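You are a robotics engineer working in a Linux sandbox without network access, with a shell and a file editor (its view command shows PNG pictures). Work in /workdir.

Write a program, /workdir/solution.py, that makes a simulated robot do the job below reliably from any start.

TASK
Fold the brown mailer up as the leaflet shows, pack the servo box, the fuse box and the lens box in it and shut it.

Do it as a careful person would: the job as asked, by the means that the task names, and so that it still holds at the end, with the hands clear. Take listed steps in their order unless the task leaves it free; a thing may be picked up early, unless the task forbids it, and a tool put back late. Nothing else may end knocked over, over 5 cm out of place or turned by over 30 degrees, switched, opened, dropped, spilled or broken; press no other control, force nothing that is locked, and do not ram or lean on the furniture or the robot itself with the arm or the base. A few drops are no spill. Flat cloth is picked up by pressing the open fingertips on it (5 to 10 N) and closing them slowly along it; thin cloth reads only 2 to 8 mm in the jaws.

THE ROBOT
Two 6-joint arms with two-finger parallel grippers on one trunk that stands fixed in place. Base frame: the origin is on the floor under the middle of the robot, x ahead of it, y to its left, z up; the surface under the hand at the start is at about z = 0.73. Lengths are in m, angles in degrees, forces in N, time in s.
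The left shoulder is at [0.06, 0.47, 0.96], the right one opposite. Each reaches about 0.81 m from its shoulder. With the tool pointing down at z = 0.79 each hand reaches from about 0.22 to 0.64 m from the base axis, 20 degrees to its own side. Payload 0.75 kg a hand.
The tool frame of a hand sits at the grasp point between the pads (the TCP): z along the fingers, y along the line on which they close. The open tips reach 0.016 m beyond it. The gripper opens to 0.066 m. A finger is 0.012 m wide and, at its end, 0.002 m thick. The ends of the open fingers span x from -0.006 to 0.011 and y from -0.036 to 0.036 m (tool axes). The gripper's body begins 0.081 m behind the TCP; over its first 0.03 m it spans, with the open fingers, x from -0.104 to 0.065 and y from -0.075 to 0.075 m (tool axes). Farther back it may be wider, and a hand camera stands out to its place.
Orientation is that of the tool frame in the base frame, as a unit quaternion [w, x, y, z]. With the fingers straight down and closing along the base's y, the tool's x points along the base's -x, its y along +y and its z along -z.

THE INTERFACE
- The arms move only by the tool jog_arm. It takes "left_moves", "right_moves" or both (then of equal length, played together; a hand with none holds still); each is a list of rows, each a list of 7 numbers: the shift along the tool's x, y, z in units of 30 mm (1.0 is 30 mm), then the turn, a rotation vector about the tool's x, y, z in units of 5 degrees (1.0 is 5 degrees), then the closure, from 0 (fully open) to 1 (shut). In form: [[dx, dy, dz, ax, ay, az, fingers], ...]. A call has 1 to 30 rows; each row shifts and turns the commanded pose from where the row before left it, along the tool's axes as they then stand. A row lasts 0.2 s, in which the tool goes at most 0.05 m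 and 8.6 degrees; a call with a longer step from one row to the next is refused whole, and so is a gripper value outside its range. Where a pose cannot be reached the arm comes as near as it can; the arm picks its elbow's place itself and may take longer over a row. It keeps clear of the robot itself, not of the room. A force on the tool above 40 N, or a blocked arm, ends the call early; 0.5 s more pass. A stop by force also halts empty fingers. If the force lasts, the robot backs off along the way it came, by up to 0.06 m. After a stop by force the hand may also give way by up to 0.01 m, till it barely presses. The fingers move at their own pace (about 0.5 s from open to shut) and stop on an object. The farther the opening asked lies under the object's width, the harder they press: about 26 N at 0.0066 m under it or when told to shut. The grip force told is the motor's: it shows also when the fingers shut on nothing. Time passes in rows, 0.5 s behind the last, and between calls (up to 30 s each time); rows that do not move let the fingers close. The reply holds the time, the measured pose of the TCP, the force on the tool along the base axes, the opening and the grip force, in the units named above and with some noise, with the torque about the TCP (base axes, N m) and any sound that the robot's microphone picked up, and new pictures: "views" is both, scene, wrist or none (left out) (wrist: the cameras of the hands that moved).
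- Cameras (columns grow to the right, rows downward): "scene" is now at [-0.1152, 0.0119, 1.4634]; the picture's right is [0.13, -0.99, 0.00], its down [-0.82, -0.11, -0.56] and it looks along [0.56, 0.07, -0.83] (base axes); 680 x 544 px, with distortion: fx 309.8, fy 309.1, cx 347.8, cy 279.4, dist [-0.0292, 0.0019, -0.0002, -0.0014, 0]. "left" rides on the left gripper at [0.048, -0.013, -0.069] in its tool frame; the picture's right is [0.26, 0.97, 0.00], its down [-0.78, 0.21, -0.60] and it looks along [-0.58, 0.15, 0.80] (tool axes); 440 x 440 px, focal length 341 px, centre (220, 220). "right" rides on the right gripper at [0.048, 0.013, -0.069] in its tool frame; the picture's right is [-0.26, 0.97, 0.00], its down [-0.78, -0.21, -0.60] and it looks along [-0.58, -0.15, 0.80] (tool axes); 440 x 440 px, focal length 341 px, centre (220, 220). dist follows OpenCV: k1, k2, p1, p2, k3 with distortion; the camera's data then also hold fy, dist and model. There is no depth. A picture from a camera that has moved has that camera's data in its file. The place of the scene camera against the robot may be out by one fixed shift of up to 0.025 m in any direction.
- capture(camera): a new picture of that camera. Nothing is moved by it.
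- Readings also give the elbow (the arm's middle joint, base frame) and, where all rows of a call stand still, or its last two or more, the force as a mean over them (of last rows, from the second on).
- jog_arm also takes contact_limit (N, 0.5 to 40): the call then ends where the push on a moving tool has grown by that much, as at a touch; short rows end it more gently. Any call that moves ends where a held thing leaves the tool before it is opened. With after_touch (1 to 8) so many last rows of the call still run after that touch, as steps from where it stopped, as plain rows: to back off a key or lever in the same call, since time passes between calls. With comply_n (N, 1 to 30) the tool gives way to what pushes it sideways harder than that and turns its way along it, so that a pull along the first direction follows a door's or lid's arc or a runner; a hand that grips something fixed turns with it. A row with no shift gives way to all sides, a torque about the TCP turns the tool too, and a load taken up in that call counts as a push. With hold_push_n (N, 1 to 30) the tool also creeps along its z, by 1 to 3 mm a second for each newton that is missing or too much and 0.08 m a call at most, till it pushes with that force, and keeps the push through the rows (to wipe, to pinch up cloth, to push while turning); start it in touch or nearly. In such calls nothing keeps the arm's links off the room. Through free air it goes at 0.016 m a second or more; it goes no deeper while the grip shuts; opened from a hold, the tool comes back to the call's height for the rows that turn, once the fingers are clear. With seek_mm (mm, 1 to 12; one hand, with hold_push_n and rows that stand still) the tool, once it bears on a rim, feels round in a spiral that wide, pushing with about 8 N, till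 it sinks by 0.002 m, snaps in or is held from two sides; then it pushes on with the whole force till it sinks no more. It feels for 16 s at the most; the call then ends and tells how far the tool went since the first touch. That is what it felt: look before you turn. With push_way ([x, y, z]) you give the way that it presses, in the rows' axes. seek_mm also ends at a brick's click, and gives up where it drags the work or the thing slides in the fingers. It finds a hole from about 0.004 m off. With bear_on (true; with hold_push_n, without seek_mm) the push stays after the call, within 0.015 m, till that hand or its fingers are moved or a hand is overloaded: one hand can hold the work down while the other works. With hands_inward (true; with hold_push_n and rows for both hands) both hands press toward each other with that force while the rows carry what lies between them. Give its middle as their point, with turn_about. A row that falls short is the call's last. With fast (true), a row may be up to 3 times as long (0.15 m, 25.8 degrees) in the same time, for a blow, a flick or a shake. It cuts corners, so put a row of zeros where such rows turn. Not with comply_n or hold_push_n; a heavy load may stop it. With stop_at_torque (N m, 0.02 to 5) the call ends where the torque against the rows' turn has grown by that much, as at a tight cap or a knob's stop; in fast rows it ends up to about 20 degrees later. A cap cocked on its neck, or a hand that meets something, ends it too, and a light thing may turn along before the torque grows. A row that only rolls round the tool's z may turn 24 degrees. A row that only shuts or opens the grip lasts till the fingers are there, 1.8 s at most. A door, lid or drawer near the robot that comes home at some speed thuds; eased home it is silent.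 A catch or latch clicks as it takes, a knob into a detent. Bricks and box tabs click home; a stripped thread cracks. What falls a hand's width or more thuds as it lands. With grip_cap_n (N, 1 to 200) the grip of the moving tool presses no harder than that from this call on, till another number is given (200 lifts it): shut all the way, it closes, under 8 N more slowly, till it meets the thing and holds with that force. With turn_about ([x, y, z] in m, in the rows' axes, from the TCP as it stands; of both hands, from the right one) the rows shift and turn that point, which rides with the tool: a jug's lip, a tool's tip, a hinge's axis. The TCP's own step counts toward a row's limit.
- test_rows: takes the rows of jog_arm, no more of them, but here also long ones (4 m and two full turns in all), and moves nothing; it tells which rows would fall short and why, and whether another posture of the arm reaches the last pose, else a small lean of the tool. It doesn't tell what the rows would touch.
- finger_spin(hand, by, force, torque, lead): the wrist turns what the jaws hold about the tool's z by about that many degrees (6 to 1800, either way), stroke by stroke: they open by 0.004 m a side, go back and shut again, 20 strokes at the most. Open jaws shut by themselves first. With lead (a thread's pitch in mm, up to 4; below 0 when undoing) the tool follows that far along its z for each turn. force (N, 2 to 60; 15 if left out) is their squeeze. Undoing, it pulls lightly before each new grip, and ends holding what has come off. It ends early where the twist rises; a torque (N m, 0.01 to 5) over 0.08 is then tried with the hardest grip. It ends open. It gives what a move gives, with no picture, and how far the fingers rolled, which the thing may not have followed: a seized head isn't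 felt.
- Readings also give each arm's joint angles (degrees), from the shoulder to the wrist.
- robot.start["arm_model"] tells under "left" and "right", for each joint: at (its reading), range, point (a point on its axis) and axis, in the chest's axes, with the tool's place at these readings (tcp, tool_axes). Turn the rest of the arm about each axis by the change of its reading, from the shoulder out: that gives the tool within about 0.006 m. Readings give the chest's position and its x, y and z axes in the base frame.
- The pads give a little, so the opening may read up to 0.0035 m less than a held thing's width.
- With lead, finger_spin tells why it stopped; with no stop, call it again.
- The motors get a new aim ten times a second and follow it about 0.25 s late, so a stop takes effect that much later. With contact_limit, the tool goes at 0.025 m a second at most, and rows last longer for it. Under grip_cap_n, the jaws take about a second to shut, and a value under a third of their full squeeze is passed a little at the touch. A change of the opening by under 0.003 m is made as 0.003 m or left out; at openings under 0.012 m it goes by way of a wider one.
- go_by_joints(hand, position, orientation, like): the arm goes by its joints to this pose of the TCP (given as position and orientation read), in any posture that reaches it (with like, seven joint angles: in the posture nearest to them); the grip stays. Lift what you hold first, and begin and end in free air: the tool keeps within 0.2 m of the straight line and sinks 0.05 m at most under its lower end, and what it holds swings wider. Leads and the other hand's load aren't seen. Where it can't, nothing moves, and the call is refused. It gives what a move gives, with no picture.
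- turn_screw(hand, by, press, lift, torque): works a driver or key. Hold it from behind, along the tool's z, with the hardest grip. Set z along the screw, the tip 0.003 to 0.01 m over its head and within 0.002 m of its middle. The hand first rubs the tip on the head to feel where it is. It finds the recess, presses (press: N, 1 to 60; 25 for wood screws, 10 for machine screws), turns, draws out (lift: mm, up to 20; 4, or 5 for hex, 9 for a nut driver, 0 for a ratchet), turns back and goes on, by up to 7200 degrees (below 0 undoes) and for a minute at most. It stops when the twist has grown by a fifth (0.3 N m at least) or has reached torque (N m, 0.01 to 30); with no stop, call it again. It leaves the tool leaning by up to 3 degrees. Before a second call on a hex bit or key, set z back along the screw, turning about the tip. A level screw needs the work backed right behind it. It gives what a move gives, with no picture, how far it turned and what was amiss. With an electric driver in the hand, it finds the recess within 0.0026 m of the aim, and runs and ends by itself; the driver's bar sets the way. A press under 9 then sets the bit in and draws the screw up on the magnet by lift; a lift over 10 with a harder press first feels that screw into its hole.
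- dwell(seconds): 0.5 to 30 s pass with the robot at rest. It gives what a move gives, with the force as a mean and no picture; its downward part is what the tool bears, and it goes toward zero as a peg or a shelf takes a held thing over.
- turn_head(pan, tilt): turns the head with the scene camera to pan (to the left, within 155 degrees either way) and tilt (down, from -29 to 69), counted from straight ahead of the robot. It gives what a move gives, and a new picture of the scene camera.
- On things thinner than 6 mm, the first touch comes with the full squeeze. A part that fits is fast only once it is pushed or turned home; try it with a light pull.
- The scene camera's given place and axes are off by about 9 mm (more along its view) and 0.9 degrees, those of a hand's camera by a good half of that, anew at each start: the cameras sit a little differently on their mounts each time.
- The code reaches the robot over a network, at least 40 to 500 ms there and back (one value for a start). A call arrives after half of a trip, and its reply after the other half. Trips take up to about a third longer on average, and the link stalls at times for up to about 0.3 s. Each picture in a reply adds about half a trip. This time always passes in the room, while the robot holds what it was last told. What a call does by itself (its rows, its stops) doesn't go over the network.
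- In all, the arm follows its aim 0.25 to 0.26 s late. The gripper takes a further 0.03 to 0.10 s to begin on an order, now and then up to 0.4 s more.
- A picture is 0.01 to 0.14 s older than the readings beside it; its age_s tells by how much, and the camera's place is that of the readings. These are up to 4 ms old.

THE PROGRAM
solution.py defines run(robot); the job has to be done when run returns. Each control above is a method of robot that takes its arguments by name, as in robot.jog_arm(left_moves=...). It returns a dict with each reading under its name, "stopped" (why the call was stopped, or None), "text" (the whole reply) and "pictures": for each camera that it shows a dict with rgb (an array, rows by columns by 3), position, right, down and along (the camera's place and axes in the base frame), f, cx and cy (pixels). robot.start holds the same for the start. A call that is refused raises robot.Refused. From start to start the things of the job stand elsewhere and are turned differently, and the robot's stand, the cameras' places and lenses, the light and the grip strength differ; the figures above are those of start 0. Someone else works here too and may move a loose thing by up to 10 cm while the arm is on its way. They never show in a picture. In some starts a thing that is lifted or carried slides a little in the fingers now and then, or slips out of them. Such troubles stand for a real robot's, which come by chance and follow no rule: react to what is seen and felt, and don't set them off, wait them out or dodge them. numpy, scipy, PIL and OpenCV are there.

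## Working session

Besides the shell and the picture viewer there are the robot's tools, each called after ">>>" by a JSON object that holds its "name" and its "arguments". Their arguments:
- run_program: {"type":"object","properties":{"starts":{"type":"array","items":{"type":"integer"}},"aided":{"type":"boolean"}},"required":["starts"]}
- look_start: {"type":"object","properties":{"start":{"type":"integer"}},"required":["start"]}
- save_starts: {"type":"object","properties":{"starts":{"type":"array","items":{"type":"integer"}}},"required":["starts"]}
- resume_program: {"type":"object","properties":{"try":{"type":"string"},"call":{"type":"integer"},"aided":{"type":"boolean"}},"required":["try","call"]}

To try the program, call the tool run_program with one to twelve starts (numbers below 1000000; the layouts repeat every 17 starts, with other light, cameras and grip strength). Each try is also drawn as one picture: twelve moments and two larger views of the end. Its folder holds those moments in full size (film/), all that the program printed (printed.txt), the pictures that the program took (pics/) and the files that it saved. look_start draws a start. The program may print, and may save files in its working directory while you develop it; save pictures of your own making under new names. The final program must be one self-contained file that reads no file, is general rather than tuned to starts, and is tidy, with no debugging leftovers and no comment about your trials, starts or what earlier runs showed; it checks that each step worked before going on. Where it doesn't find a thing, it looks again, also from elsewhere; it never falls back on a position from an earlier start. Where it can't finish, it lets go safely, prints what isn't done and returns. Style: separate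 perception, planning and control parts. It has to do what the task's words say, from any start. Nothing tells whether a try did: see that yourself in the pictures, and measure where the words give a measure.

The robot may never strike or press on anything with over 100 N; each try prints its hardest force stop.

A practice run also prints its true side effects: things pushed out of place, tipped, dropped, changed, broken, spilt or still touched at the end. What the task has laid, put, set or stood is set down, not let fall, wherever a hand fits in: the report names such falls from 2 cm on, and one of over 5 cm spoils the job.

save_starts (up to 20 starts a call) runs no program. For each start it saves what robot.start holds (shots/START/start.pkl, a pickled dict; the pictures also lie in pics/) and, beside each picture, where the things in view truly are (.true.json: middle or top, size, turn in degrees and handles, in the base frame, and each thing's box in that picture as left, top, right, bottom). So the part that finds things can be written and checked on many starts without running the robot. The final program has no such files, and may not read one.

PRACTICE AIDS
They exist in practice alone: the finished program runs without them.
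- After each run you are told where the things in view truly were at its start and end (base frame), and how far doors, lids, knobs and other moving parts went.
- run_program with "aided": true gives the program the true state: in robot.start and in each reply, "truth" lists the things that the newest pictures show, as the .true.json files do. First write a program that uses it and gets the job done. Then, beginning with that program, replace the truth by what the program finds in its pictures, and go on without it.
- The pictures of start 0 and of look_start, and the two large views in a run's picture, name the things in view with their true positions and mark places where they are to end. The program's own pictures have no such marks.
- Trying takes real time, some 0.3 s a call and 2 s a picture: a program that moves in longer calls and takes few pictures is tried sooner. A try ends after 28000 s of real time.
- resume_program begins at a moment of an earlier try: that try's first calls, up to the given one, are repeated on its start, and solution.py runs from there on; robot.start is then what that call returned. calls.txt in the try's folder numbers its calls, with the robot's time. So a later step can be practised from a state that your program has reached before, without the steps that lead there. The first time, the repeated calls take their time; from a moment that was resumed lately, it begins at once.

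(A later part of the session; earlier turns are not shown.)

```bash
cd /workdir; dev/L 95 | sed -E 's/ (li=(29|30)|ri=21)//g'
```

```text
/workdir/runs/027_start4
#95 under r:184,-144,4 e0,1,-0 F-6,-2,4 w66.0/0 M283,4,2 rw=24
#96 under r:186,-106,15 e2,-1,-3 F0,-1,-6 w66.0/0 M283,4,2 rw=31
#97 pinch r:184,-103,18 e-0,1,-0 F1,1,2 w6.0/0 M283,5,2 b=3 l=1 rw=30
#98 pinch r:183,-103,17 e-1,2,-0 F-2,1,4 w2.0/19 M283,4,1 rw=37
#99 back32 r:156,-106,75 e-2,0,-6 F9,5,-8 w2.2/14 M282,4,1,t1 b=25 l=6 rw=33
#100 back60 r:113,-109,111 e0,0,-5 F7,4,-7 w2.2/14 M281,3,0,t1 b=52 l=6 rw=21
#101 back82 r:74,-111,125 e2,-0,-3 F8,4,-6 w2.2/14 M280,3,0,t1 b=74 l=7 rw=6
#102 back45 r:135,-108,96 e-3,-1,-4 F-7,-5,1 w2.2/13 M281,3,0 b=42 l=4 rw=27
#103 off r:142,-114,88 e-3,-1,-4 F-0,0,1 w26.4/0 M281,3,0 b=38 l=2 rw=25
#104 off r:146,-152,122 e1,1,-1 F6,4,-5 w26.2/0 M281,3,0 b=29 rw=23
#105 off M281,3,0 b=29 rw=23 scene
== B1 at call 105 M281,3,0 b=29 rw=23
#106 off r:-2,-222,170 e1,1,-0 F5,0,-2 w26.2/0 M281,3,0 b=29
#107 off l:-31,45,4 e-2,-0,0 F-1,2,2 w0.0/23 M281,3,0 b=29
#108 off l:-30,43,4 e-1,-2,0 F3,-3,-2 w0.0/24 M281,3,0 b=29
#109 drag l:40,36,4 e-10,-5,0 F-6,5,6 w0.0/23 M342,-5,-2 b=26 rw=23 ri=20
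#110 drag l:50,40,4 e-9,-5,0 F-7,5,7 w0.0/22 M351,-2,-3 b=26 rw=23 ri=20
#111 drag l:50,41,4 e-8,-6,0 F1,-7,4 w0.0/23 M351,-2,-3 b=26 rw=23 ri=20
#112 drag l:-8,226,174 e1,-3,1 F4,-5,-1 w0.0/23 M352,-1,-3 rw=23 ri=20
#113 drag M352,-1,-3 rw=23 ri=20 scene
== B at call 113 M352,-1,-3 rw=23 ri=20
#114 nip r:-53,-55,13 e0,0,0 F-2,-5,3 w66.0/0 M352,-1,-3 b=26 ri=20
#115 nip r:-53,-54,7 e1,1,2 F-2,-3,3 w66.0/0 M352,-1,-3 b=26 ri=20
#116 nip r:-53,-54,7 e1,1,2 F-3,-3,2 w66.0/0 M352,-1,-3 b=26 ri=20 right hand out of reach, approached as far as the arm can: row 1 (row 1: the arm would meet the robot's body; 
Traceback (most recent call last):
  File "solution.py", line 778, in run
    try: main(rig, extra)
         ~~~~^^^^^^^^^^^^
  File "solution.py", line 888, in main
    nip(rig, 'right', 'front', (-115.7, -55), 1, -15, (42, 42), gap=3.5, stay=True); sync(rig); checkpoint(rig, 'F1')
    ~~~^^^^^^^^^^^^^^^^^^^^^^^^^^^^^^^^^^^^^^^^^^^^^^^^^^^^^^^^^^^^^^^^^^^^^^^^^^^^
  File "solution.py", line 846, in nip
    rig.press([hand], force, -flip); T('shut')
    ~~~~~~~~~^^^^^^^^^^^^^^^^^^^^^^
  File "solution.py", line 644, in press
    self.move({hand: [self.goal(hand)] for hand in hands})
    ~~~~~~~~~^^^^^^^^^^^^^^^^^^^^^^^^^^^^^^^^^^^^^^^^^^^^^
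  File "solution.py", line 625, in move
    raise Failure(f"a move was cut short: {reply['stopped'] or 'out of reach'}")
<run_path>.Failure: a move was cut short: out of reach
```

```bash
cd /workdir; ls; ls dev src; wc -l src/*.py dev/*.py
```

```text
__pycache__
dev
pics
runs
shots
solution.py
src
start0
dev:
L
base.py
cal0.py
cal1.py
cal2.py
cal3.py
e1.py
e2.py
f1.py
ff.py
hook.py
kin.py
kin0.py
last.sh
lib.py
lib0.py
lib1.py
maps.py
mk.py
mk.sh
mont.py
opt.py
plot.py
stiff.py
x0.py
x1.py
x2.py
x3.py

src:
a_geom.py
b_model.py
c_belief.py
k_control.py
m_plan.py
  129 src/a_geom.py
   99 src/b_model.py
  262 src/c_belief.py
  158 src/k_control.py
   61 src/m_plan.py
   20 dev/base.py
   18 dev/cal0.py
   74 dev/cal1.py
   26 dev/cal2.py
   37 dev/cal3.py
   36 dev/e1.py
   25 dev/e2.py
   20 dev/f1.py
   23 dev/ff.py
   70 dev/hook.py
   18 dev/kin.py
   27 dev/kin0.py
   31 dev/lib.py
   86 dev/lib0.py
   45 dev/lib1.py
   16 dev/maps.py
   10 dev/mk.py
   13 dev/mont.py
   46 dev/opt.py
   13 dev/plot.py
   22 dev/stiff.py
  102 dev/x0.py
    4 dev/x1.py
   16 dev/x2.py
    6 dev/x3.py
 1513 total
```

```bash
cd /workdir; cat src/a_geom.py src/b_model.py
```

```text
from collections import namedtuple

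import cv2
import numpy as np
from scipy.ndimage import map_coordinates
from scipy.spatial import ConvexHull, cKDTree
from scipy.spatial.transform import Rotation

# ----------------------------------------------------------------------------
# Geometry and arm kinematics
# ----------------------------------------------------------------------------

MM = 0.001
TABLE = 0.73
X, Y, Z = np.eye(3)
DOWN = np.diag([-1.0, 1.0, -1.0])
SIDE = {"left": 1, "right": -1}
OTHER = {"left": "right", "right": "left"}


class Failure(Exception):
    """A step that cannot be completed."""


def vec(*values):
    return np.array(values, float)


def turn(axis, angle):
    """Rotation matrix about a unit axis (radians)."""
    k = np.array([[0, -axis[2], axis[1]], [axis[2], 0, -axis[0]], [-axis[1], axis[0], 0]])
    return np.eye(3) + np.sin(angle) * k + (1 - np.cos(angle)) * k @ k


def rot(axis, degrees):
    return turn(axis, np.radians(degrees))


def from_rotvec(v):
    angle = np.linalg.norm(v)
    return turn(v / angle, angle) if angle > 1e-12 else np.eye(3)


def to_rotvec(matrix):
    return Rotation.from_matrix(matrix).as_rotvec()


def wrap(angle, period=2 * np.pi):
    return (angle + period / 2) % period - period / 2


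SHOULDER = {"left": vec(0.06, 0.47, 0.96), "right": vec(0.06, -0.47, 0.96)}
UPPER_ARM, UPPER_ARM_SKEW = np.hypot(0.05955, 0.3), np.arctan2(0.05955, 0.3)
FOREARM, WRIST_TO_TCP = 0.3, 0.1997
FLANGE = np.array([[0, 0, 1.0], [0, 1, 0], [-1, 0, 0]])


def chain(hand, q):
    """Tool position, tool axes, and a point and the axis of each joint."""
    shoulder, waist = SHOULDER[hand], turn(Z, q[0])
    elbow = shoulder + waist @ turn(Y, q[1] + UPPER_ARM_SKEW) @ (UPPER_ARM * Z)
    forearm = waist @ turn(Y, q[1] + q[2] - np.pi / 2)
    wrist = elbow + FOREARM * forearm[:, 0]
    rolled = forearm @ turn(X, q[3])
    axes = rolled @ turn(Y, q[4]) @ turn(X, q[5]) @ FLANGE
    points = np.array([shoulder, shoulder, elbow, wrist, wrist, wrist])
    directions = np.array([Z, waist[:, 1], waist[:, 1], forearm[:, 0], rolled[:, 1], axes[:, 2]])
    return wrist + WRIST_TO_TCP * axes[:, 2], axes, points, directions


def inverse_kinematics(hand, position, axes, near):
    """The joint angles nearest to `near` that give this tool pose, or None."""
    d = position - WRIST_TO_TCP * axes[:, 2] - SHOULDER[hand]
    cosine = (d @ d - UPPER_ARM ** 2 - FOREARM ** 2) / (2 * UPPER_ARM * FOREARM)
    if abs(cosine) > 1:
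        return None
    bend, waist = np.arccos(cosine), np.arctan2(d[1], d[0])
    shoulder = (np.arctan2(np.hypot(d[0], d[1]), d[2]) - UPPER_ARM_SKEW
                - np.arctan2(FOREARM * np.sin(bend), UPPER_ARM + FOREARM * cosine))
    elbow = bend + UPPER_ARM_SKEW
    m = (turn(Z, waist) @ turn(Y, shoulder + elbow - np.pi / 2)).T @ axes @ FLANGE.T
    roll, pitch, spin = np.arctan2(m[1, 0], -m[2, 0]), np.arccos(np.clip(m[0, 0], -1, 1)), np.arctan2(m[0, 1], m[0, 2])
    options = [near + wrap(vec(waist, shoulder, elbow, *wrist) - near)
               for wrist in ((roll, pitch, spin), (roll + np.pi, -pitch, spin + np.pi))]
    return min(options, key=lambda q: np.abs(q - near).sum())


def read_pose(reply, hand):
    w, x, y, z = reply[hand + "_orientation"]
    return vec(*reply[hand + "_position"]), Rotation.from_quat([x, y, z, w]).as_matrix()


def read_joints(reply, hand):
    """Joint angles as the motors read them, refined by the finer reading of the tool's pose."""
    j, s = np.radians(reply[hand + "_joint angles"]), -SIDE[hand]
    coarse = vec(s * j[0], j[1], j[3], s * j[4], j[5], s * j[6])
    fine = inverse_kinematics(hand, *read_pose(reply, hand), coarse)
    return coarse if fine is None else fine


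def box_corners(low, high):
    return np.array([(x, y, z) for x in (low[0], high[0]) for y in (low[1], high[1]) for z in (low[2], high[2])]) * MM


def surface_points(corners, spacing):
    """Points spread over the convex hull of some corners."""
    points = []
    for a, b, c in corners[ConvexHull(corners).simplices]:
        n = int(np.ceil(max(np.linalg.norm(d) for d in (b - a, c - a, c - b)) / spacing))
        points += [a + (b - a) * i / n + (c - a) * j / n for i in range(n + 1) for j in range(n + 1 - i)]
    points = np.vstack([corners, points])
    return points[np.union1d(np.unique(np.round(points / spacing), axis=0, return_index=True)[1], range(len(corners)))]


# The hand, as convex solids in the tool frame. A finger's y counts from the inner face of its tip.
TIP = vec(1.5, 0, 17) * MM
FULL_OPENING = 0.066
FINGER = np.vstack([box_corners((x0, y0, z), (x1, y1, z))[::2] for z, x0, x1, y0, y1 in (
    (17, -4, 7.5, 0, 1.5), (-33, -19, 23, 5, 25), (-52, -26, 32, 7, 28), (-72, -17, 20, 8, 28))])
HAND_BODY = [box_corners((-20, -75, -95), (22, 75, -71)), box_corners((-42, -22, -130), (32, 22, -92)),
             box_corners((-36, -36, -215), (36, 36, -130)), box_corners((-104, -24, -134), (-42, 24, -92)),
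             box_corners((43, -25, -89), (65, 25, -68))]
FINGER_POINTS = surface_points(FINGER, 3 * MM)
BODY_POINTS = np.vstack([surface_points(part, 8 * MM) for part in HAND_BODY])


def both_fingers(points, opening):
    return [(points + Y * opening / 2) * (1, s, 1) for s in (1, -1)]


# ----------------------------------------------------------------------------
# The mailer: a tree of rigid panels. Its frame stands on the table under the
# middle of the floor, with u toward the lid, v to the left and z up.
# ----------------------------------------------------------------------------

CARD = 3 * MM


class Panel:
    """One panel as it lies in the flat blank; a positive fold lifts it off the table."""

    def __init__(self, parent, hinge, outward, outline):
        self.parent = parent
        self.hinge = vec(hinge[0] * MM, hinge[1] * MM, CARD / 2)
        self.outward = vec(*outward, 0)
        self.axis = np.cross(self.outward, Z)
        self.outline = np.array([(u * MM, v * MM, CARD / 2) for u, v in outline])


def mirrored(half):
    return half + [(u, -v) for u, v in reversed(half)]


def make_panels():
    panels = {
        "floor": Panel(None, (0, 0), (1, 0), mirrored([(-56.5, 93), (56.5, 93)])),
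        "front": Panel("floor", (-56.5, 0), (-1, 0),
                       mirrored([(-106, 4), (-110, 9.5), (-115.7, 11.5), (-115.7, 89.7), (-56.5, 89.7)])),
        "back": Panel("floor", (56.5, 0), (1, 0), mirrored([(56.5, 89.7), (115.8, 89.7)])),
        "lid": Panel("back", (115.8, 0), (1, 0), mirrored([(115.8, 82), (225.5, 82)])),
        "tuck": Panel("lid", (225.5, 0), (1, 0),
                      mirrored([(225.5, 78), (260.3, 78), (269, 74.7), (275.3, 68.7), (279.3, 60)])),
    }
    ear = [(60.4, 89.7), (60.4, 137), (64.5, 141.5), (98.6, 141.5), (112.3, 116.6), (114.6, 89.7)]
    wing = [(118.8, 82), (121.7, 95), (128.3, 104.8), (137.6, 114), (147.9, 122), (165.5, 132.4),
            (202.4, 132.4), (220.3, 82)]
    inner = [(-54, 159), (-51.3, 216), (-41, 216), (-39, 219), (-20, 219), (-18, 216)]
    inner += [(-u, v) for u, v in reversed(inner)]
    for side, s in SIDE.items():
        for name, parent, v, outline in (
                ("front ear", "front", 89.7, [(-u, v) for u, v in ear]),
                ("back ear", "back", 89.7, ear),
                ("wing", "lid", 82, wing),
                ("outer", "floor", 93, [(-58, 93), (-58, 152.3), (58, 152.3), (58, 93)]),
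                ("top", side + " outer", 152.3, [(-54.3, 152.3), (-54, 159), (54, 159), (54.3, 152.3)]),
                ("inner", side + " top", 159, inner)):
            panels[f"{side} {name}"] = Panel(parent, (0, s * v), (0, s), [(a, s * b) for a, b in outline])
    return panels


PANELS = make_panels()
HINGES = list(PANELS)[1:]


def lineage(name):
    """The hinges between the floor and this panel."""
    return [] if name == "floor" else lineage(PANELS[name].parent) + [name]


def panel_frames(origin, axes, folds):
    """For each panel the rotation and shift that take its flat coordinates to the base frame."""
    frames = {"floor": (axes, origin)}
    for name in HINGES:
        panel = PANELS[name]
        rotation, shift = frames[panel.parent]
        folded = rotation @ turn(panel.axis, folds[name])
        frames[name] = folded, shift + (rotation - folded) @ panel.hinge
    return frames


def inside_outline(outline, points):
    """Which points lie within a polygon (first two coordinates)."""
    a, b = outline[:, None, :2], np.roll(outline, -1, 0)[:, None, :2]
    u, v = points[..., 0], points[..., 1]
    crosses = (a[..., 1] > v) != (b[..., 1] > v)
    along = (v - a[..., 1]) / np.where(crosses, b[..., 1] - a[..., 1], 1)
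    return (crosses & (u < a[..., 0] + along * (b[..., 0] - a[..., 0]))).sum(0) % 2 == 1


def rim_samples(spacing=4 * MM):
    """Points along the cut edges: panel, flat place, outward normal, and free room beyond."""
    samples = []
    for name, panel in PANELS.items():
        for a, b in zip(panel.outline, np.roll(panel.outline, -1, 0)):
            length = np.linalg.norm(b - a)
            if length < 6 * MM:
                continue
            normal = np.cross((b - a) / length, Z)
            if inside_outline(panel.outline, ((a + b) / 2 + 0.3 * MM * normal)[None])[0]:
                normal = -normal
            count = int(length / spacing)
            samples += [(name, a + (b - a) * (k + 1) / (count + 1), normal) for k in range(count)]
    names, points, normals = (np.array(column) for column in zip(*samples))
    covered = [np.any([inside_outline(p.outline, points + reach * normals) for p in PANELS.values()], 0)
               for reach in (0.5 * MM, 4 * MM)]
    keep = ~covered[0]
    return names[keep], points[keep], normals[keep], ~covered[1][keep]
```

```bash
cd /workdir; cat src/k_control.py src/m_plan.py
```

```text
# ----------------------------------------------------------------------------
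# Control
# ----------------------------------------------------------------------------

Pose = namedtuple("Pose", "position axes grip")
SAG_PER_METRE = np.radians([0, 2.65, 1.3, 5.5, 5.5, 0])
UNLOADED_PLAY = np.radians([0.3, 0.22, 0.29, 0.22, 0.13, 0.34])
JOINT_STIFFNESS = vec(55, 265, 227, 37, 37, 10)


def at_tip(point, axes, grip=1.0, finger=0):
    """The pose that puts a fingertip at a point; finger is +1 or -1 along the tool's y, 0 for between."""
    return Pose(point - axes @ (TIP + Y * finger * FULL_OPENING / 2 * (1 - grip)), axes, grip)


def shifted(pose, by):
    return pose._replace(position=pose.position + by)


def blend(a, b, share):
    swing = from_rotvec(share * to_rotvec(a.axes.T @ b.axes))
    return Pose(a.position + share * (b.position - a.position), a.axes @ swing, b.grip)


def steps_between(a, b, step, step_angle):
    angle = np.degrees(np.linalg.norm(to_rotvec(a.axes.T @ b.axes)))
    return max(1, int(np.ceil(max(np.linalg.norm(b.position - a.position) / step, angle / step_angle) - 1e-6)))


def subdivide(paths, step, step_angle):
    """The paths of one or two hands, cut together into short steps; their first poses are left out."""
    length = max(len(path) for path in paths.values())
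    paths = {hand: path + path[-1:] * (length - len(path)) for hand, path in paths.items()}
    fine = {hand: [] for hand in paths}
    for k in range(1, length):
        count = max(steps_between(path[k - 1], path[k], step, step_angle) for path in paths.values())
        for hand, path in paths.items():
            fine[hand] += [blend(path[k - 1], path[k], (i + 1) / count) for i in range(count)]
    return fine


def jog_row(a, b):
    shift = a.axes.T @ (b.position - a.position) / 0.03
    swing = np.degrees(to_rotvec(a.axes.T @ b.axes)) / 5
    return [float(value) for value in (*shift, *swing, b.grip)]


class Arm:
    """What an arm was last told: the true pose wanted, and the command that makes up for its errors.

    `push` is the force that the hand is to exert at `pusher`, a point in the tool's frame.
    """

    def __init__(self, hand, goal, command, joints):
        self.hand, self.goal, self.command, self.joints = hand, goal, command, joints
        self.slack, self.push, self.pusher = np.zeros(6), np.zeros(3), TIP

    def command_for(self, pose, zeros):
        true = inverse_kinematics(self.hand, pose.position, pose.axes, self.joints + zeros)
        if true is None:
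            raise Failure(f"the {self.hand} arm cannot reach {np.round(pose.position, 3)}")
        tool, axes, pivots, directions = chain(self.hand, true)
        sag = SAG_PER_METRE * (directions * np.cross(tool - 0.12 * axes[:, 2] - pivots, -Z)).sum(1)
        torques = (directions * np.cross(tool + axes @ self.pusher - pivots, self.push)).sum(1)
        joints = true - zeros + torques / JOINT_STIFFNESS
        play = UNLOADED_PLAY + 0.42 * np.abs(sag)
        self.slack = np.clip(self.slack + 6 * (joints - self.joints), -play, play)
        self.joints, self.goal = joints, pose
        return Pose(*chain(self.hand, joints + self.slack - sag)[:2], pose.grip)


class Rig:
    """Moves the hands in true coordinates, with the calibration held in the belief."""

    def __init__(self, robot):
        self.robot, self.reply, self.belief, self.arms = robot, robot.start, Belief(), {}
        for hand in SIDE:
            self.resync(hand, 0.0)

    def call(self, name, **arguments):
        reply = getattr(self.robot, name)(**arguments)
        self.reply = {**self.reply, "pictures": {}, **reply}
        return self.reply

    def resync(self, hand, grip, command=None):
        """Takes the arm's command to be its measured pose, as it is after a stop."""
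        command = command or Pose(*read_pose(self.reply, hand), grip)
        self.arms[hand] = Arm(hand, self.pose(hand, grip), command, read_joints(self.reply, hand))

    def pose(self, hand, grip=None):
        tool = self.belief.arm(hand, read_joints(self.reply, hand))[:2]
        return Pose(*tool, self.arms[hand].goal.grip if grip is None else grip)

    def goal(self, hand):
        return self.arms[hand].goal

    def opening(self, hand):
        return self.reply[hand + "_gripper_width"]

    def tip(self, hand, finger=0):
        position, axes, _ = self.pose(hand)
        return position + axes @ (TIP + Y * finger * self.opening(hand) / 2)

    def force(self, hand):
        return vec(*self.reply[hand + "_contact_force"])

    def lag(self, hand):
        return self.pose(hand).position - self.goal(hand).position

    def jump(self, hand, pose):
        """Goes by the joints to a pose in free air; the command is then known exactly."""
        x, y, z, w = Rotation.from_matrix(pose.axes).as_quat()
        self.call("go_by_joints", hand=hand, position=[float(c) for c in pose.position],
                  orientation=[float(c) for c in (w, x, y, z)])
        grip = self.goal(hand).grip
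        self.resync(hand, grip, pose._replace(grip=grip))

    def move(self, paths, step=0.03, step_angle=6.5, hold=0, **options):
        """Moves one or both hands along straight lines through poses."""
        wanted = subdivide({h: [self.goal(h)] + list(path) for h, path in paths.items()}, step, step_angle)
        commands = {h: [self.arms[h].command] + [self.arms[h].command_for(p, self.belief.x[ZEROS[h]]) for p in path]
                    for h, path in wanted.items()}
        commands = {h: [self.arms[h].command] + path + path[-1:] * hold
                    for h, path in subdivide(commands, 0.048, 8.4).items()}
        for first in range(0, len(commands[next(iter(paths))]) - 1, 30):
            parts = {hand: path[first:first + 31] for hand, path in commands.items()}
            reply = self.call("jog_arm", **{hand + "_moves": [jog_row(a, b) for a, b in zip(part, part[1:])]
                                            for hand, part in parts.items()}, **options)
            for hand, part in parts.items():
                self.arms[hand].command = part[-1]
            if reply["stopped"] or "short" in reply["text"]:
                for hand, part in parts.items():
                    self.resync(hand, part[-1].grip)
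                raise Failure(f"a move was cut short: {reply['stopped'] or 'out of reach'}")

    def go(self, hand, *poses, **options):
        return self.move({hand: poses}, **options)

    def shift(self, hand, by, **options):
        return self.go(hand, shifted(self.goal(hand), by), **options)

    def grip(self, hand, grip, hold=2, **options):
        return self.go(hand, self.goal(hand)._replace(grip=grip), hold=hold, **options)

    def press(self, hands, force, finger=0):
        """Makes hands push down with a force at their fingertips; 0 lets go."""
        for hand in hands:
            self.arms[hand].pusher = TIP + Y * finger * self.opening(hand) / 2
        start = {hand: self.arms[hand].push for hand in hands}
        for share in (0.4, 1.0) if force else (1.0,):
            for hand in hands:
                self.arms[hand].push = start[hand] + share * (-Z * force - start[hand])
            self.move({hand: [self.goal(hand)] for hand in hands})

    def view(self, camera):
        return View(camera, self.call("capture", camera=camera))


# ----------------------------------------------------------------------------
# Planning
# ----------------------------------------------------------------------------

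def attitude(hand, lean, pitch=0, spin=0):
    """Tool axes in the mailer's frame, from fingers down and closing along v.

    The hand leans toward its own side and pitches toward the lid; a spin of 90 degrees
    turns its camera toward its own side.
    """
    s = SIDE[hand]
    return rot(Y, pitch) @ rot(X, -s * lean) @ rot(Z, -s * spin) @ DOWN


def finger_cloud(pose, finger=0):
    plus, minus = both_fingers(FINGER_POINTS, FULL_OPENING * (1 - pose.grip))
    return pose.position + {1: plus, -1: minus, 0: np.vstack([plus, minus])}[finger] @ pose.axes.T


def body_cloud(pose):
    return pose.position + BODY_POINTS @ pose.axes.T


def distance_map(outline):
    """Distance (m) from an outline on a millimetre grid, with the grid's corner."""
    corner = outline[:, :2].min(0) - 40 * MM
    cells = (outline[:, 1::-1] - corner[::-1]) / MM
    outside = np.ones(tuple(np.ceil(cells.max(0)[::-1]).astype(int) + 41), np.uint8)
    cv2.fillPoly(outside, [np.round(cells).astype(np.int32)], 0)
    return cv2.distanceTransform(outside, cv2.DIST_L2, 5) * MM, corner


PANEL_DISTANCE = {name: distance_map(panel.outline) for name, panel in PANELS.items()}


def beside_panel(name, flat):
    """How far points in flat coordinates lie beside a panel's outline (40 mm at most)."""
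    distance, corner = PANEL_DISTANCE[name]
    cells = np.clip(np.round((flat[:, :2] - corner) / MM).astype(int), 0, np.array(distance.shape) - 1)
    return distance[cells[:, 0], cells[:, 1]]


def panel_gap(frames, name, points):
    flat = (points - frames[name][1]) @ frames[name][0]
    return np.hypot(beside_panel(name, flat), flat[:, 2] - CARD / 2).min() - CARD / 2


def pushing_pose(belief, hinge, angle, spot, axes, grip=1.0, finger=0, panel=None, folds=None):
    """The pose whose fingers hold a hinge at an angle by bearing on a panel's outer face.

    The fingertip is near `spot` (flat u, v in mm); where the finger's flank would meet the panel first,
    the hand stands back by that much.
    """
    panel = panel or hinge
    rotation, shift = belief.frames({**(folds or {}), hinge: angle})[panel]
    pose = at_tip(rotation @ vec(*spot, 0) * MM + shift, axes, grip, finger)
    flat = (finger_cloud(pose, finger) - shift) @ rotation
    intrusion = flat[beside_panel(panel, flat) < 1.5 * MM, 2].max(initial=0)
    return pose._replace(position=pose.position - intrusion * rotation[:, 2])
```

```bash
cd /workdir; cat dev/mk.py dev/hook.py dev/x0.py dev/x3.py dev/L
```

```text
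#!/usr/bin/env python3
"""mk.py experiment.py [run stage]: src + hook + experiment -> solution.py"""
import sys,glob,zlib,base64,pickle,py_compile
src=''.join(open(f).read() for f in sorted(glob.glob('/workdir/src/[a-y]_*.py')))
state=''
if len(sys.argv)>2:
    d=sorted(glob.glob('/workdir/runs/'+sys.argv[2]+'*'))[0]; raw=open(f'{d}/state_{sys.argv[3]}.pkl','rb').read(); state=base64.b64encode(zlib.compress(raw)).decode()
    print('resume',d.split('/')[-1],'call',pickle.loads(raw)['calls'])
open('/workdir/solution.py','w').write(src+f'\nSTATE="{state}"\n'+open('/workdir/dev/hook.py').read()+''.join(open('/workdir/dev/'+f).read() for f in sys.argv[1].split(',')))
py_compile.compile('/workdir/solution.py',doraise=True)

import pickle, base64, zlib, time as _time
np.set_printoptions(precision=1, suppress=True, linewidth=200)
LOG = open('log.txt', 'w')
_print = print
def print(*a):
    LOG.write(' '.join(str(x) for x in a) + '\n'); LOG.flush()
def fmt(v, n=0): return ','.join(f'{x:.{n}f}' for x in v)
TRUE_NAME = {'front': 'front wall', 'back': 'back wall', 'lid': 'lid', 'tuck': 'tuck flap'}
for _s in SIDE:
    TRUE_NAME.update({_s + ' front ear': _s + ' front ear', _s + ' back ear': _s + ' back ear', _s + ' wing': _s + ' lid wing',
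                      _s + ' outer': _s + ' outer wall', _s + ' top': _s + ' wall top', _s + ' inner': _s + ' inner wall'})
def short(n): return ''.join(w[0] for w in n.split())
class Dev:
    calls = 0; truth = {}; seen = set(); log = []; verbose = True; finger = {}; tag = ''
def absorb(r):
    Dev.seen = set()
    for t in r.get('truth', []):
        n = t['name'].replace('brown mailer ', ''); Dev.truth[n] = t; Dev.seen.add(n)
def true_folds(seen=False): return {n: Dev.truth[t]['now'] for n, t in TRUE_NAME.items() if t in Dev.truth and (not seen or t in Dev.seen)}
def true_text():
    m = Dev.truth.get('brown mailer')
    if not m: return ''
    return f"M{fmt(1000*vec(*m['centre']))},{m['yaw']+90:.0f},t{m['tilt']:.0f} " + ' '.join(f"{short(n)}={a:.0f}" for n, a in true_folds(True).items() if abs(a) > 0.9)
_call = Rig.call
def call(self, name, **kw):
    r = _call(self, name, **kw); Dev.calls += 1; absorb(r)
    hands = [h for h in SIDE if h + '_moves' in kw]
    Dev.log.append(dict(n=Dev.calls, name=name, reply={k: v for k, v in r.items() if k not in ('truth',)}, truth=dict(Dev.truth), seen=set(Dev.seen), x=self.belief.x.copy(), cov=self.belief.cov.copy() if name == 'capture' else None,
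                        arms={h: (self.arms[h].joints.copy(), self.arms[h].slack.copy(), self.arms[h].push.copy()) for h in hands}, tag=Dev.tag))
    extra = [l[:110] for l in r['text'].split('\n') if not l.startswith(('time', 'left_', 'right_', 'chest', 'head pan', 'left joints allow', 'right joints allow')) and 'stops so far' not in l]
    if name == 'capture': extra = [kw['camera']]
    out = f"#{Dev.calls} {Dev.tag}"
    for h in hands:
        out += f" {h[0]}:{fmt(1000*self.belief.axes.T@(self.tip(h,Dev.finger.get(h,0))-self.belief.origin))} e{fmt(1000*self.lag(h))} F{fmt(r[h+'_contact_force'])} w{1000*self.opening(h):.1f}/{r[h+'_finger_force']:.0f}"
    if Dev.verbose or (extra and name != 'capture'): print(out, true_text(), *extra)
    return r
Rig.call = call
def cheat(rig, pose=True):
    b = rig.belief
    for n, a in true_folds().items(): b.reset(FOLD[n], np.radians(a), 1e-4)
    if pose:
        m = Dev.truth['brown mailer']; src = [vec(0, 0)]; dst = [vec(*m['centre'][:2])]
        fr = panel_frames(np.zeros(3), np.eye(3), {n: b.x[k] for n, k in FOLD.items()})
        piv = {'front': (-56.5, 0), 'back': (56.5, 0), 'left outer': (0, 93), 'right outer': (0, -93)}
        for n, p in piv.items():
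            if TRUE_NAME[n] in Dev.seen: src.append(vec(*p) * MM); dst.append(vec(*Dev.truth[TRUE_NAME[n]]['pivot'][:2]))
        src, dst = np.array(src), np.array(dst); a, c = src - src.mean(0), dst - dst.mean(0); y0 = np.radians(m['yaw'] + 90)
        yaw = np.arctan2((a[:, 0] * c[:, 1] - a[:, 1] * c[:, 0]).sum() + 0.004 * np.sin(y0), (a * c).sum() + 0.004 * np.cos(y0))
        return vec(*(dst.mean(0) - turn(Z, yaw)[:2, :2] @ src.mean(0)), yaw)
def sync(rig):
    rig.belief.reset(POSE, cheat(rig), (0.5 * MM, 0.5 * MM, 0.005))
def checkpoint(rig, name, extra=None):
    arms = {h: dict(a.__dict__, goal=tuple(a.goal), command=tuple(a.command)) for h, a in rig.arms.items()}
    pickle.dump(dict(calls=Dev.calls, truth=Dev.truth, x=rig.belief.x, cov=rig.belief.cov, arms=arms, extra=extra), open(f'state_{name}.pkl', 'wb'))
    print(f'== {name} at call {Dev.calls}', true_text())
def begin(robot):
    rig = Rig(robot); extra = None
    if STATE:
        s = pickle.loads(zlib.decompress(base64.b64decode(STATE)))
        Dev.calls, Dev.truth, rig.belief.x, rig.belief.cov, extra = s['calls'], s['truth'], s['x'], s['cov'], s['extra']
        for h, a in s['arms'].items(): rig.arms[h].__dict__.update(a, goal=Pose(*a['goal']), command=Pose(*a['command']))
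    absorb(robot.start)
    return rig, extra
def run(robot):
    rig, extra = begin(robot)
    try: main(rig, extra)
    except Exception:
        import traceback; print(traceback.format_exc()); _print('FAILED')
    pickle.dump(Dev.log, open('log.pkl', 'wb'))
def look_pose(hand, target, distance, axes, grip=0.0):
    s = SIDE[hand]
    return Pose(target - axes @ (vec(0.048, -s * 0.013, -0.069) + distance * vec(-0.58, s * 0.15, 0.80)), axes, grip)
def home(hand): return Pose(vec(0.33, SIDE[hand] * 0.30, 0.96), DOWN, 0.0)
def calibrate(rig):
    for h in SIDE: rig.jump(h, home(h))
    v = rig.view('scene'); b = rig.belief
    p, s = match_blank(b, v, np.radians(np.arange(-180, 180, 3)))
    b.reset(POSE, p, (0.05, 0.05, 0.3)); b, n = fit_blank(b, v)
    t = cheat(rig); H = np.eye(55)[:3]; K = b.cov @ H.T @ np.linalg.inv(H @ b.cov @ H.T + np.diag([0.0004, 0.0004, 0.004]) ** 2)
    b.x += K @ (t - b.x[:3]); b.cov = b.cov - K @ H @ b.cov; rig.belief = b
    for h, s in SIDE.items():
        for lean, pitch, spin, aim, dist in ((15, 20, 0, (120, 30), 0.3), (35, 0, -20, (130, 60), 0.2), (5, 0, 40, (40, 70), 0.26), (0, 0, 90, (60, 40), 0.3), (5, -15, 150, (30, 100), 0.24), (0, -20, 100, (140, 90), 0.18)):
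            rig.go(h, look_pose(h, rig.belief.point(aim[0], s * aim[1], 0), dist, attitude(h, lean, pitch, spin)), hold=1)
            v = rig.view(h); b = rig.belief
            p, sc = match_blank(b, v, b.x[2] + np.radians(np.arange(-12, 13, 3)))
            b2, n = fit_blank(b, v, p if b.spread(ZEROS[h]).max() > 0.015 else None)
            if n > 60: rig.belief = b2
        rig.go(h, home(h))
def T(t): Dev.tag = t
def look(rig): rig.view('scene'); sync(rig)
def ready(rig, hand, axes, grip):
    return Pose(rig.belief.point(-10, SIDE[hand] * 230, 190), axes, grip)
def above(pose, back=0.06): return shifted(pose, -back * pose.axes[:, 2] + Z * 0.02)
def approach(rig, hand, pose, back=0.06, direct=False):
    rig.go(hand, *([] if direct else [ready(rig, hand, pose.axes, pose.grip)]), above(pose, back), pose)
def retire(rig, hand, back=0.06, far=True):
    rig.arms[hand].push = np.zeros(3); pose = rig.goal(hand)
    rig.go(hand, shifted(pose, Z * 0.008), above(pose, back), *([ready(rig, hand, pose.axes, pose.grip)] if far else []))
def anchor(rig, hand, u, v, lean, pitch, spin, force=12):
    b = rig.belief; T('anchor'); Dev.finger[hand] = 0
    approach(rig, hand, at_tip(b.point(u, SIDE[hand] * v, 12), b.axes @ attitude(hand, lean, pitch, spin)))
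    rig.shift(hand, -Z * 8 * MM, step=0.004); rig.press([hand], force); sync(rig)
def slide(rig, ends):
    rig.move({h: [p] for h, p in ends.items()}, step=0.008)
    for _ in range(2):
        rig.move({h: [shifted(rig.goal(h), (ends[h].position - rig.pose(h).position) * (1, 1, 0))] for h in ends}, step=0.004)
def drag(rig, x, y, yaw=0):
    b = rig.belief; T('drag')
    for h, s in SIDE.items(): approach(rig, h, at_tip(b.point(86, s * 70, 12), attitude(h, 30, 5, 0)))
    rig.move({h: [shifted(rig.goal(h), -Z * 8 * MM)] for h in SIDE}, step=0.004); rig.press(list(SIDE), 4)
    start = b.x[:3].copy(); end = vec(x, y, np.radians(yaw)); ends = {}
    for h, s in SIDE.items():
        at = lambda p: vec(*p[:2], 0) + turn(Z, p[2]) @ vec(86, s * 70, 0) * MM
        ends[h] = shifted(rig.goal(h), at(end) - at(start))
    slide(rig, ends)
    for h in SIDE: rig.arms[h].push = np.zeros(3)
    rig.move({h: [shifted(rig.pose(h), Z * 0.01), above(rig.goal(h)), ready(rig, h, rig.goal(h).axes, 1.0)] for h in SIDE})
    look(rig)
def swung(pose, pivot, axis, angle):
    R = rot(axis, angle); return Pose(pivot + R @ (pose.position - pivot), R @ pose.axes, pose.grip)
def hinge_axes(out, flip, roll, tilt):
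    y = out * flip
    return rot(np.cross(out, Z), roll) @ rot(y, tilt) @ np.array([np.cross(y, -Z), y, -Z]).T
def nip(rig, hand, panel, spot, flip, tilt, rolls, force=15, cap=6, gap=4, direct=False, stay=False):
    b = rig.belief; out = b.axes @ PANELS[panel].outward; arm = rig.arms[hand]
    Dev.finger[hand] = -flip; T('nip')
    inner = b.point(*spot, 3.3 + 5.75 * abs(np.sin(np.radians(tilt)))) - (66 - gap) * MM * out
    def pose(roll, width=FULL_OPENING, grip=None):
        p = at_tip(inner + Z * 2.5 * MM * np.sin(np.radians(roll)), hinge_axes(out, flip, roll, tilt), 1 - width / FULL_OPENING, -flip)
        return p if grip is None else p._replace(grip=grip)
    approach(rig, hand, shifted(pose(-2.7), Z * 8 * MM), direct=direct)
    rig.go(hand, shifted(pose(-2.7), -rig.lag(hand) * (1, 1, 0)), step=0.004)
    for k, roll in enumerate(rolls):
        rig.press([hand], force, -flip); T('shut')
        if k == 0: rig.go(hand, pose(-2.7, (66 - gap - 3) * MM), hold=1, grip_cap_n=200)
        rig.grip(hand, 1.0, hold=3, grip_cap_n=cap)
        for to in (9, roll, roll - 22):
            w = rig.opening(hand); arm.pusher = TIP - Y * flip * w / 2
            if to == roll - 22: arm.push = arm.push * 0.7
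            T(f'roll{to:.0f}'); rig.go(hand, pose(to, w, 1.0), step_angle=3.5)
        arm.push = -Z * 4
        T('open'); rig.go(hand, pose(to), *([pose(-2.7)] if k + 1 < len(rolls) or stay else []), step_angle=4, grip_cap_n=200)
def path(rig, hand, poses, tags=None, **kw):
    for k, p in enumerate(poses):
        if tags: T(tags[k])
        rig.go(hand, *p, **kw)
def raise_back(rig, top=82):
    anchor(rig, 'left', -30, 45, 5, 0, 170); b = rig.belief; T('under'); Dev.finger['right'] = -1
    axes = b.axes @ attitude('right', 52, 0, 0); along = axes[:, 2]
    approach(rig, 'right', at_tip(b.point(184, -145, 4.5), axes, 0.0, -1))
    def hold(a, grip):
        y = np.cross(along, b.axes @ rot(-Y, a) @ X); y *= -1 / np.linalg.norm(y)
        w = np.degrees(np.arctan(np.tan(np.radians(36)) * np.cos(np.radians(a))))
        return at_tip(b.point(184, -110, 1.5, 'right wing', {'back': a, 'right wing': w}), np.array([np.cross(y, along), y, along]).T, grip, -1)
    rig.go('right', at_tip(b.point(184, -112, 4.5), axes, 0.0, -1), hold(0, 0.0), step=0.006)
    T('pinch'); rig.go('right', *[hold(0, g) for g in np.linspace(0.1, 0.9, 9)])
    rig.go('right', hold(0, 1.0), hold=3, grip_cap_n=14)
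    for angles in ((8, 16, 24, 32), (40, 50, 60), (70, top), (70, 60, 50, top - 37)):
        T(f'back{angles[-1]}'); rig.go('right', *[hold(a, 1.0) for a in angles], step=0.012)
    T('off'); rig.grip('right', 0.6, grip_cap_n=200); rig.shift('right', -0.05 * along); look(rig)
def pinch_fold(rig, hand, hinge, length, spot, flip, tilt, a0, roll=45):
    b = rig.belief; out = b.axes @ PANELS[hinge].outward; root = b.point(*spot, 3); h = length * np.sin(np.radians(a0))
    rig.arms[hand].push = np.zeros(3); lift = Z * 5.75 * MM * abs(np.sin(np.radians(tilt))); path = []
    for a in np.radians([a0, a0 + 5, a0 + 12, a0 + 20, a0 + 32, 75, 90]):
        z = length * np.sin(a) - h; w = min(66, h / np.tan(a) + 3 - 0.1 * h)
        path.append(at_tip(root + lift + (z * Z + (z / np.tan(a) - 1.5) * out) * MM, hinge_axes(out, flip, 0, tilt), min(1, 1 - w / 66), -flip))
    for k, p in enumerate(path): T(f'curl{k}'); rig.go(hand, p, step=0.004)
    rig.grip(hand, 1.0); start = rig.goal(hand); axis = np.cross(out, Z)
    for a in (15, 30, roll, 6):
        T(f'over{a}'); rig.go(hand, swung(start, b.point(*spot, 1.5), axis, a), step_angle=4)
    T('off'); rig.grip(hand, 0.5)
def main(rig, extra):
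    raise_back(rig); checkpoint(rig, 'B1'); b = rig.belief
    retire(rig, 'right'); rig.press(['left'], 6); T('drag')
    slide(rig, {'left': shifted(rig.goal('left'), vec(0.36, 0.0, TABLE) - b.origin)}); retire(rig, 'left'); look(rig); checkpoint(rig, 'B')
    nip(rig, 'right', 'front', (-115.7, -55), 1, -15, (42, 42), gap=3.5, stay=True); sync(rig); checkpoint(rig, 'F1')
    pinch_fold(rig, 'right', 'front', 59, (-56.5, -55), 1, -15, 29); retire(rig, 'right'); look(rig); checkpoint(rig, 'F')
#!/bin/bash
# L [from [to]]: log of the newest run
d=$(ls -dt /workdir/runs/* | head -1); echo $d
awk -v a=${1:-0} -v b=${2:-99999} '/^#/{n=substr($1,2)+0} n>=a && n<=b' $d/log.txt | sed -E "s/ M([0-9]+,-?[0-9]+),73[12],/ M\1,/; s/,t0//" | cut -c1-${3:-220}
```

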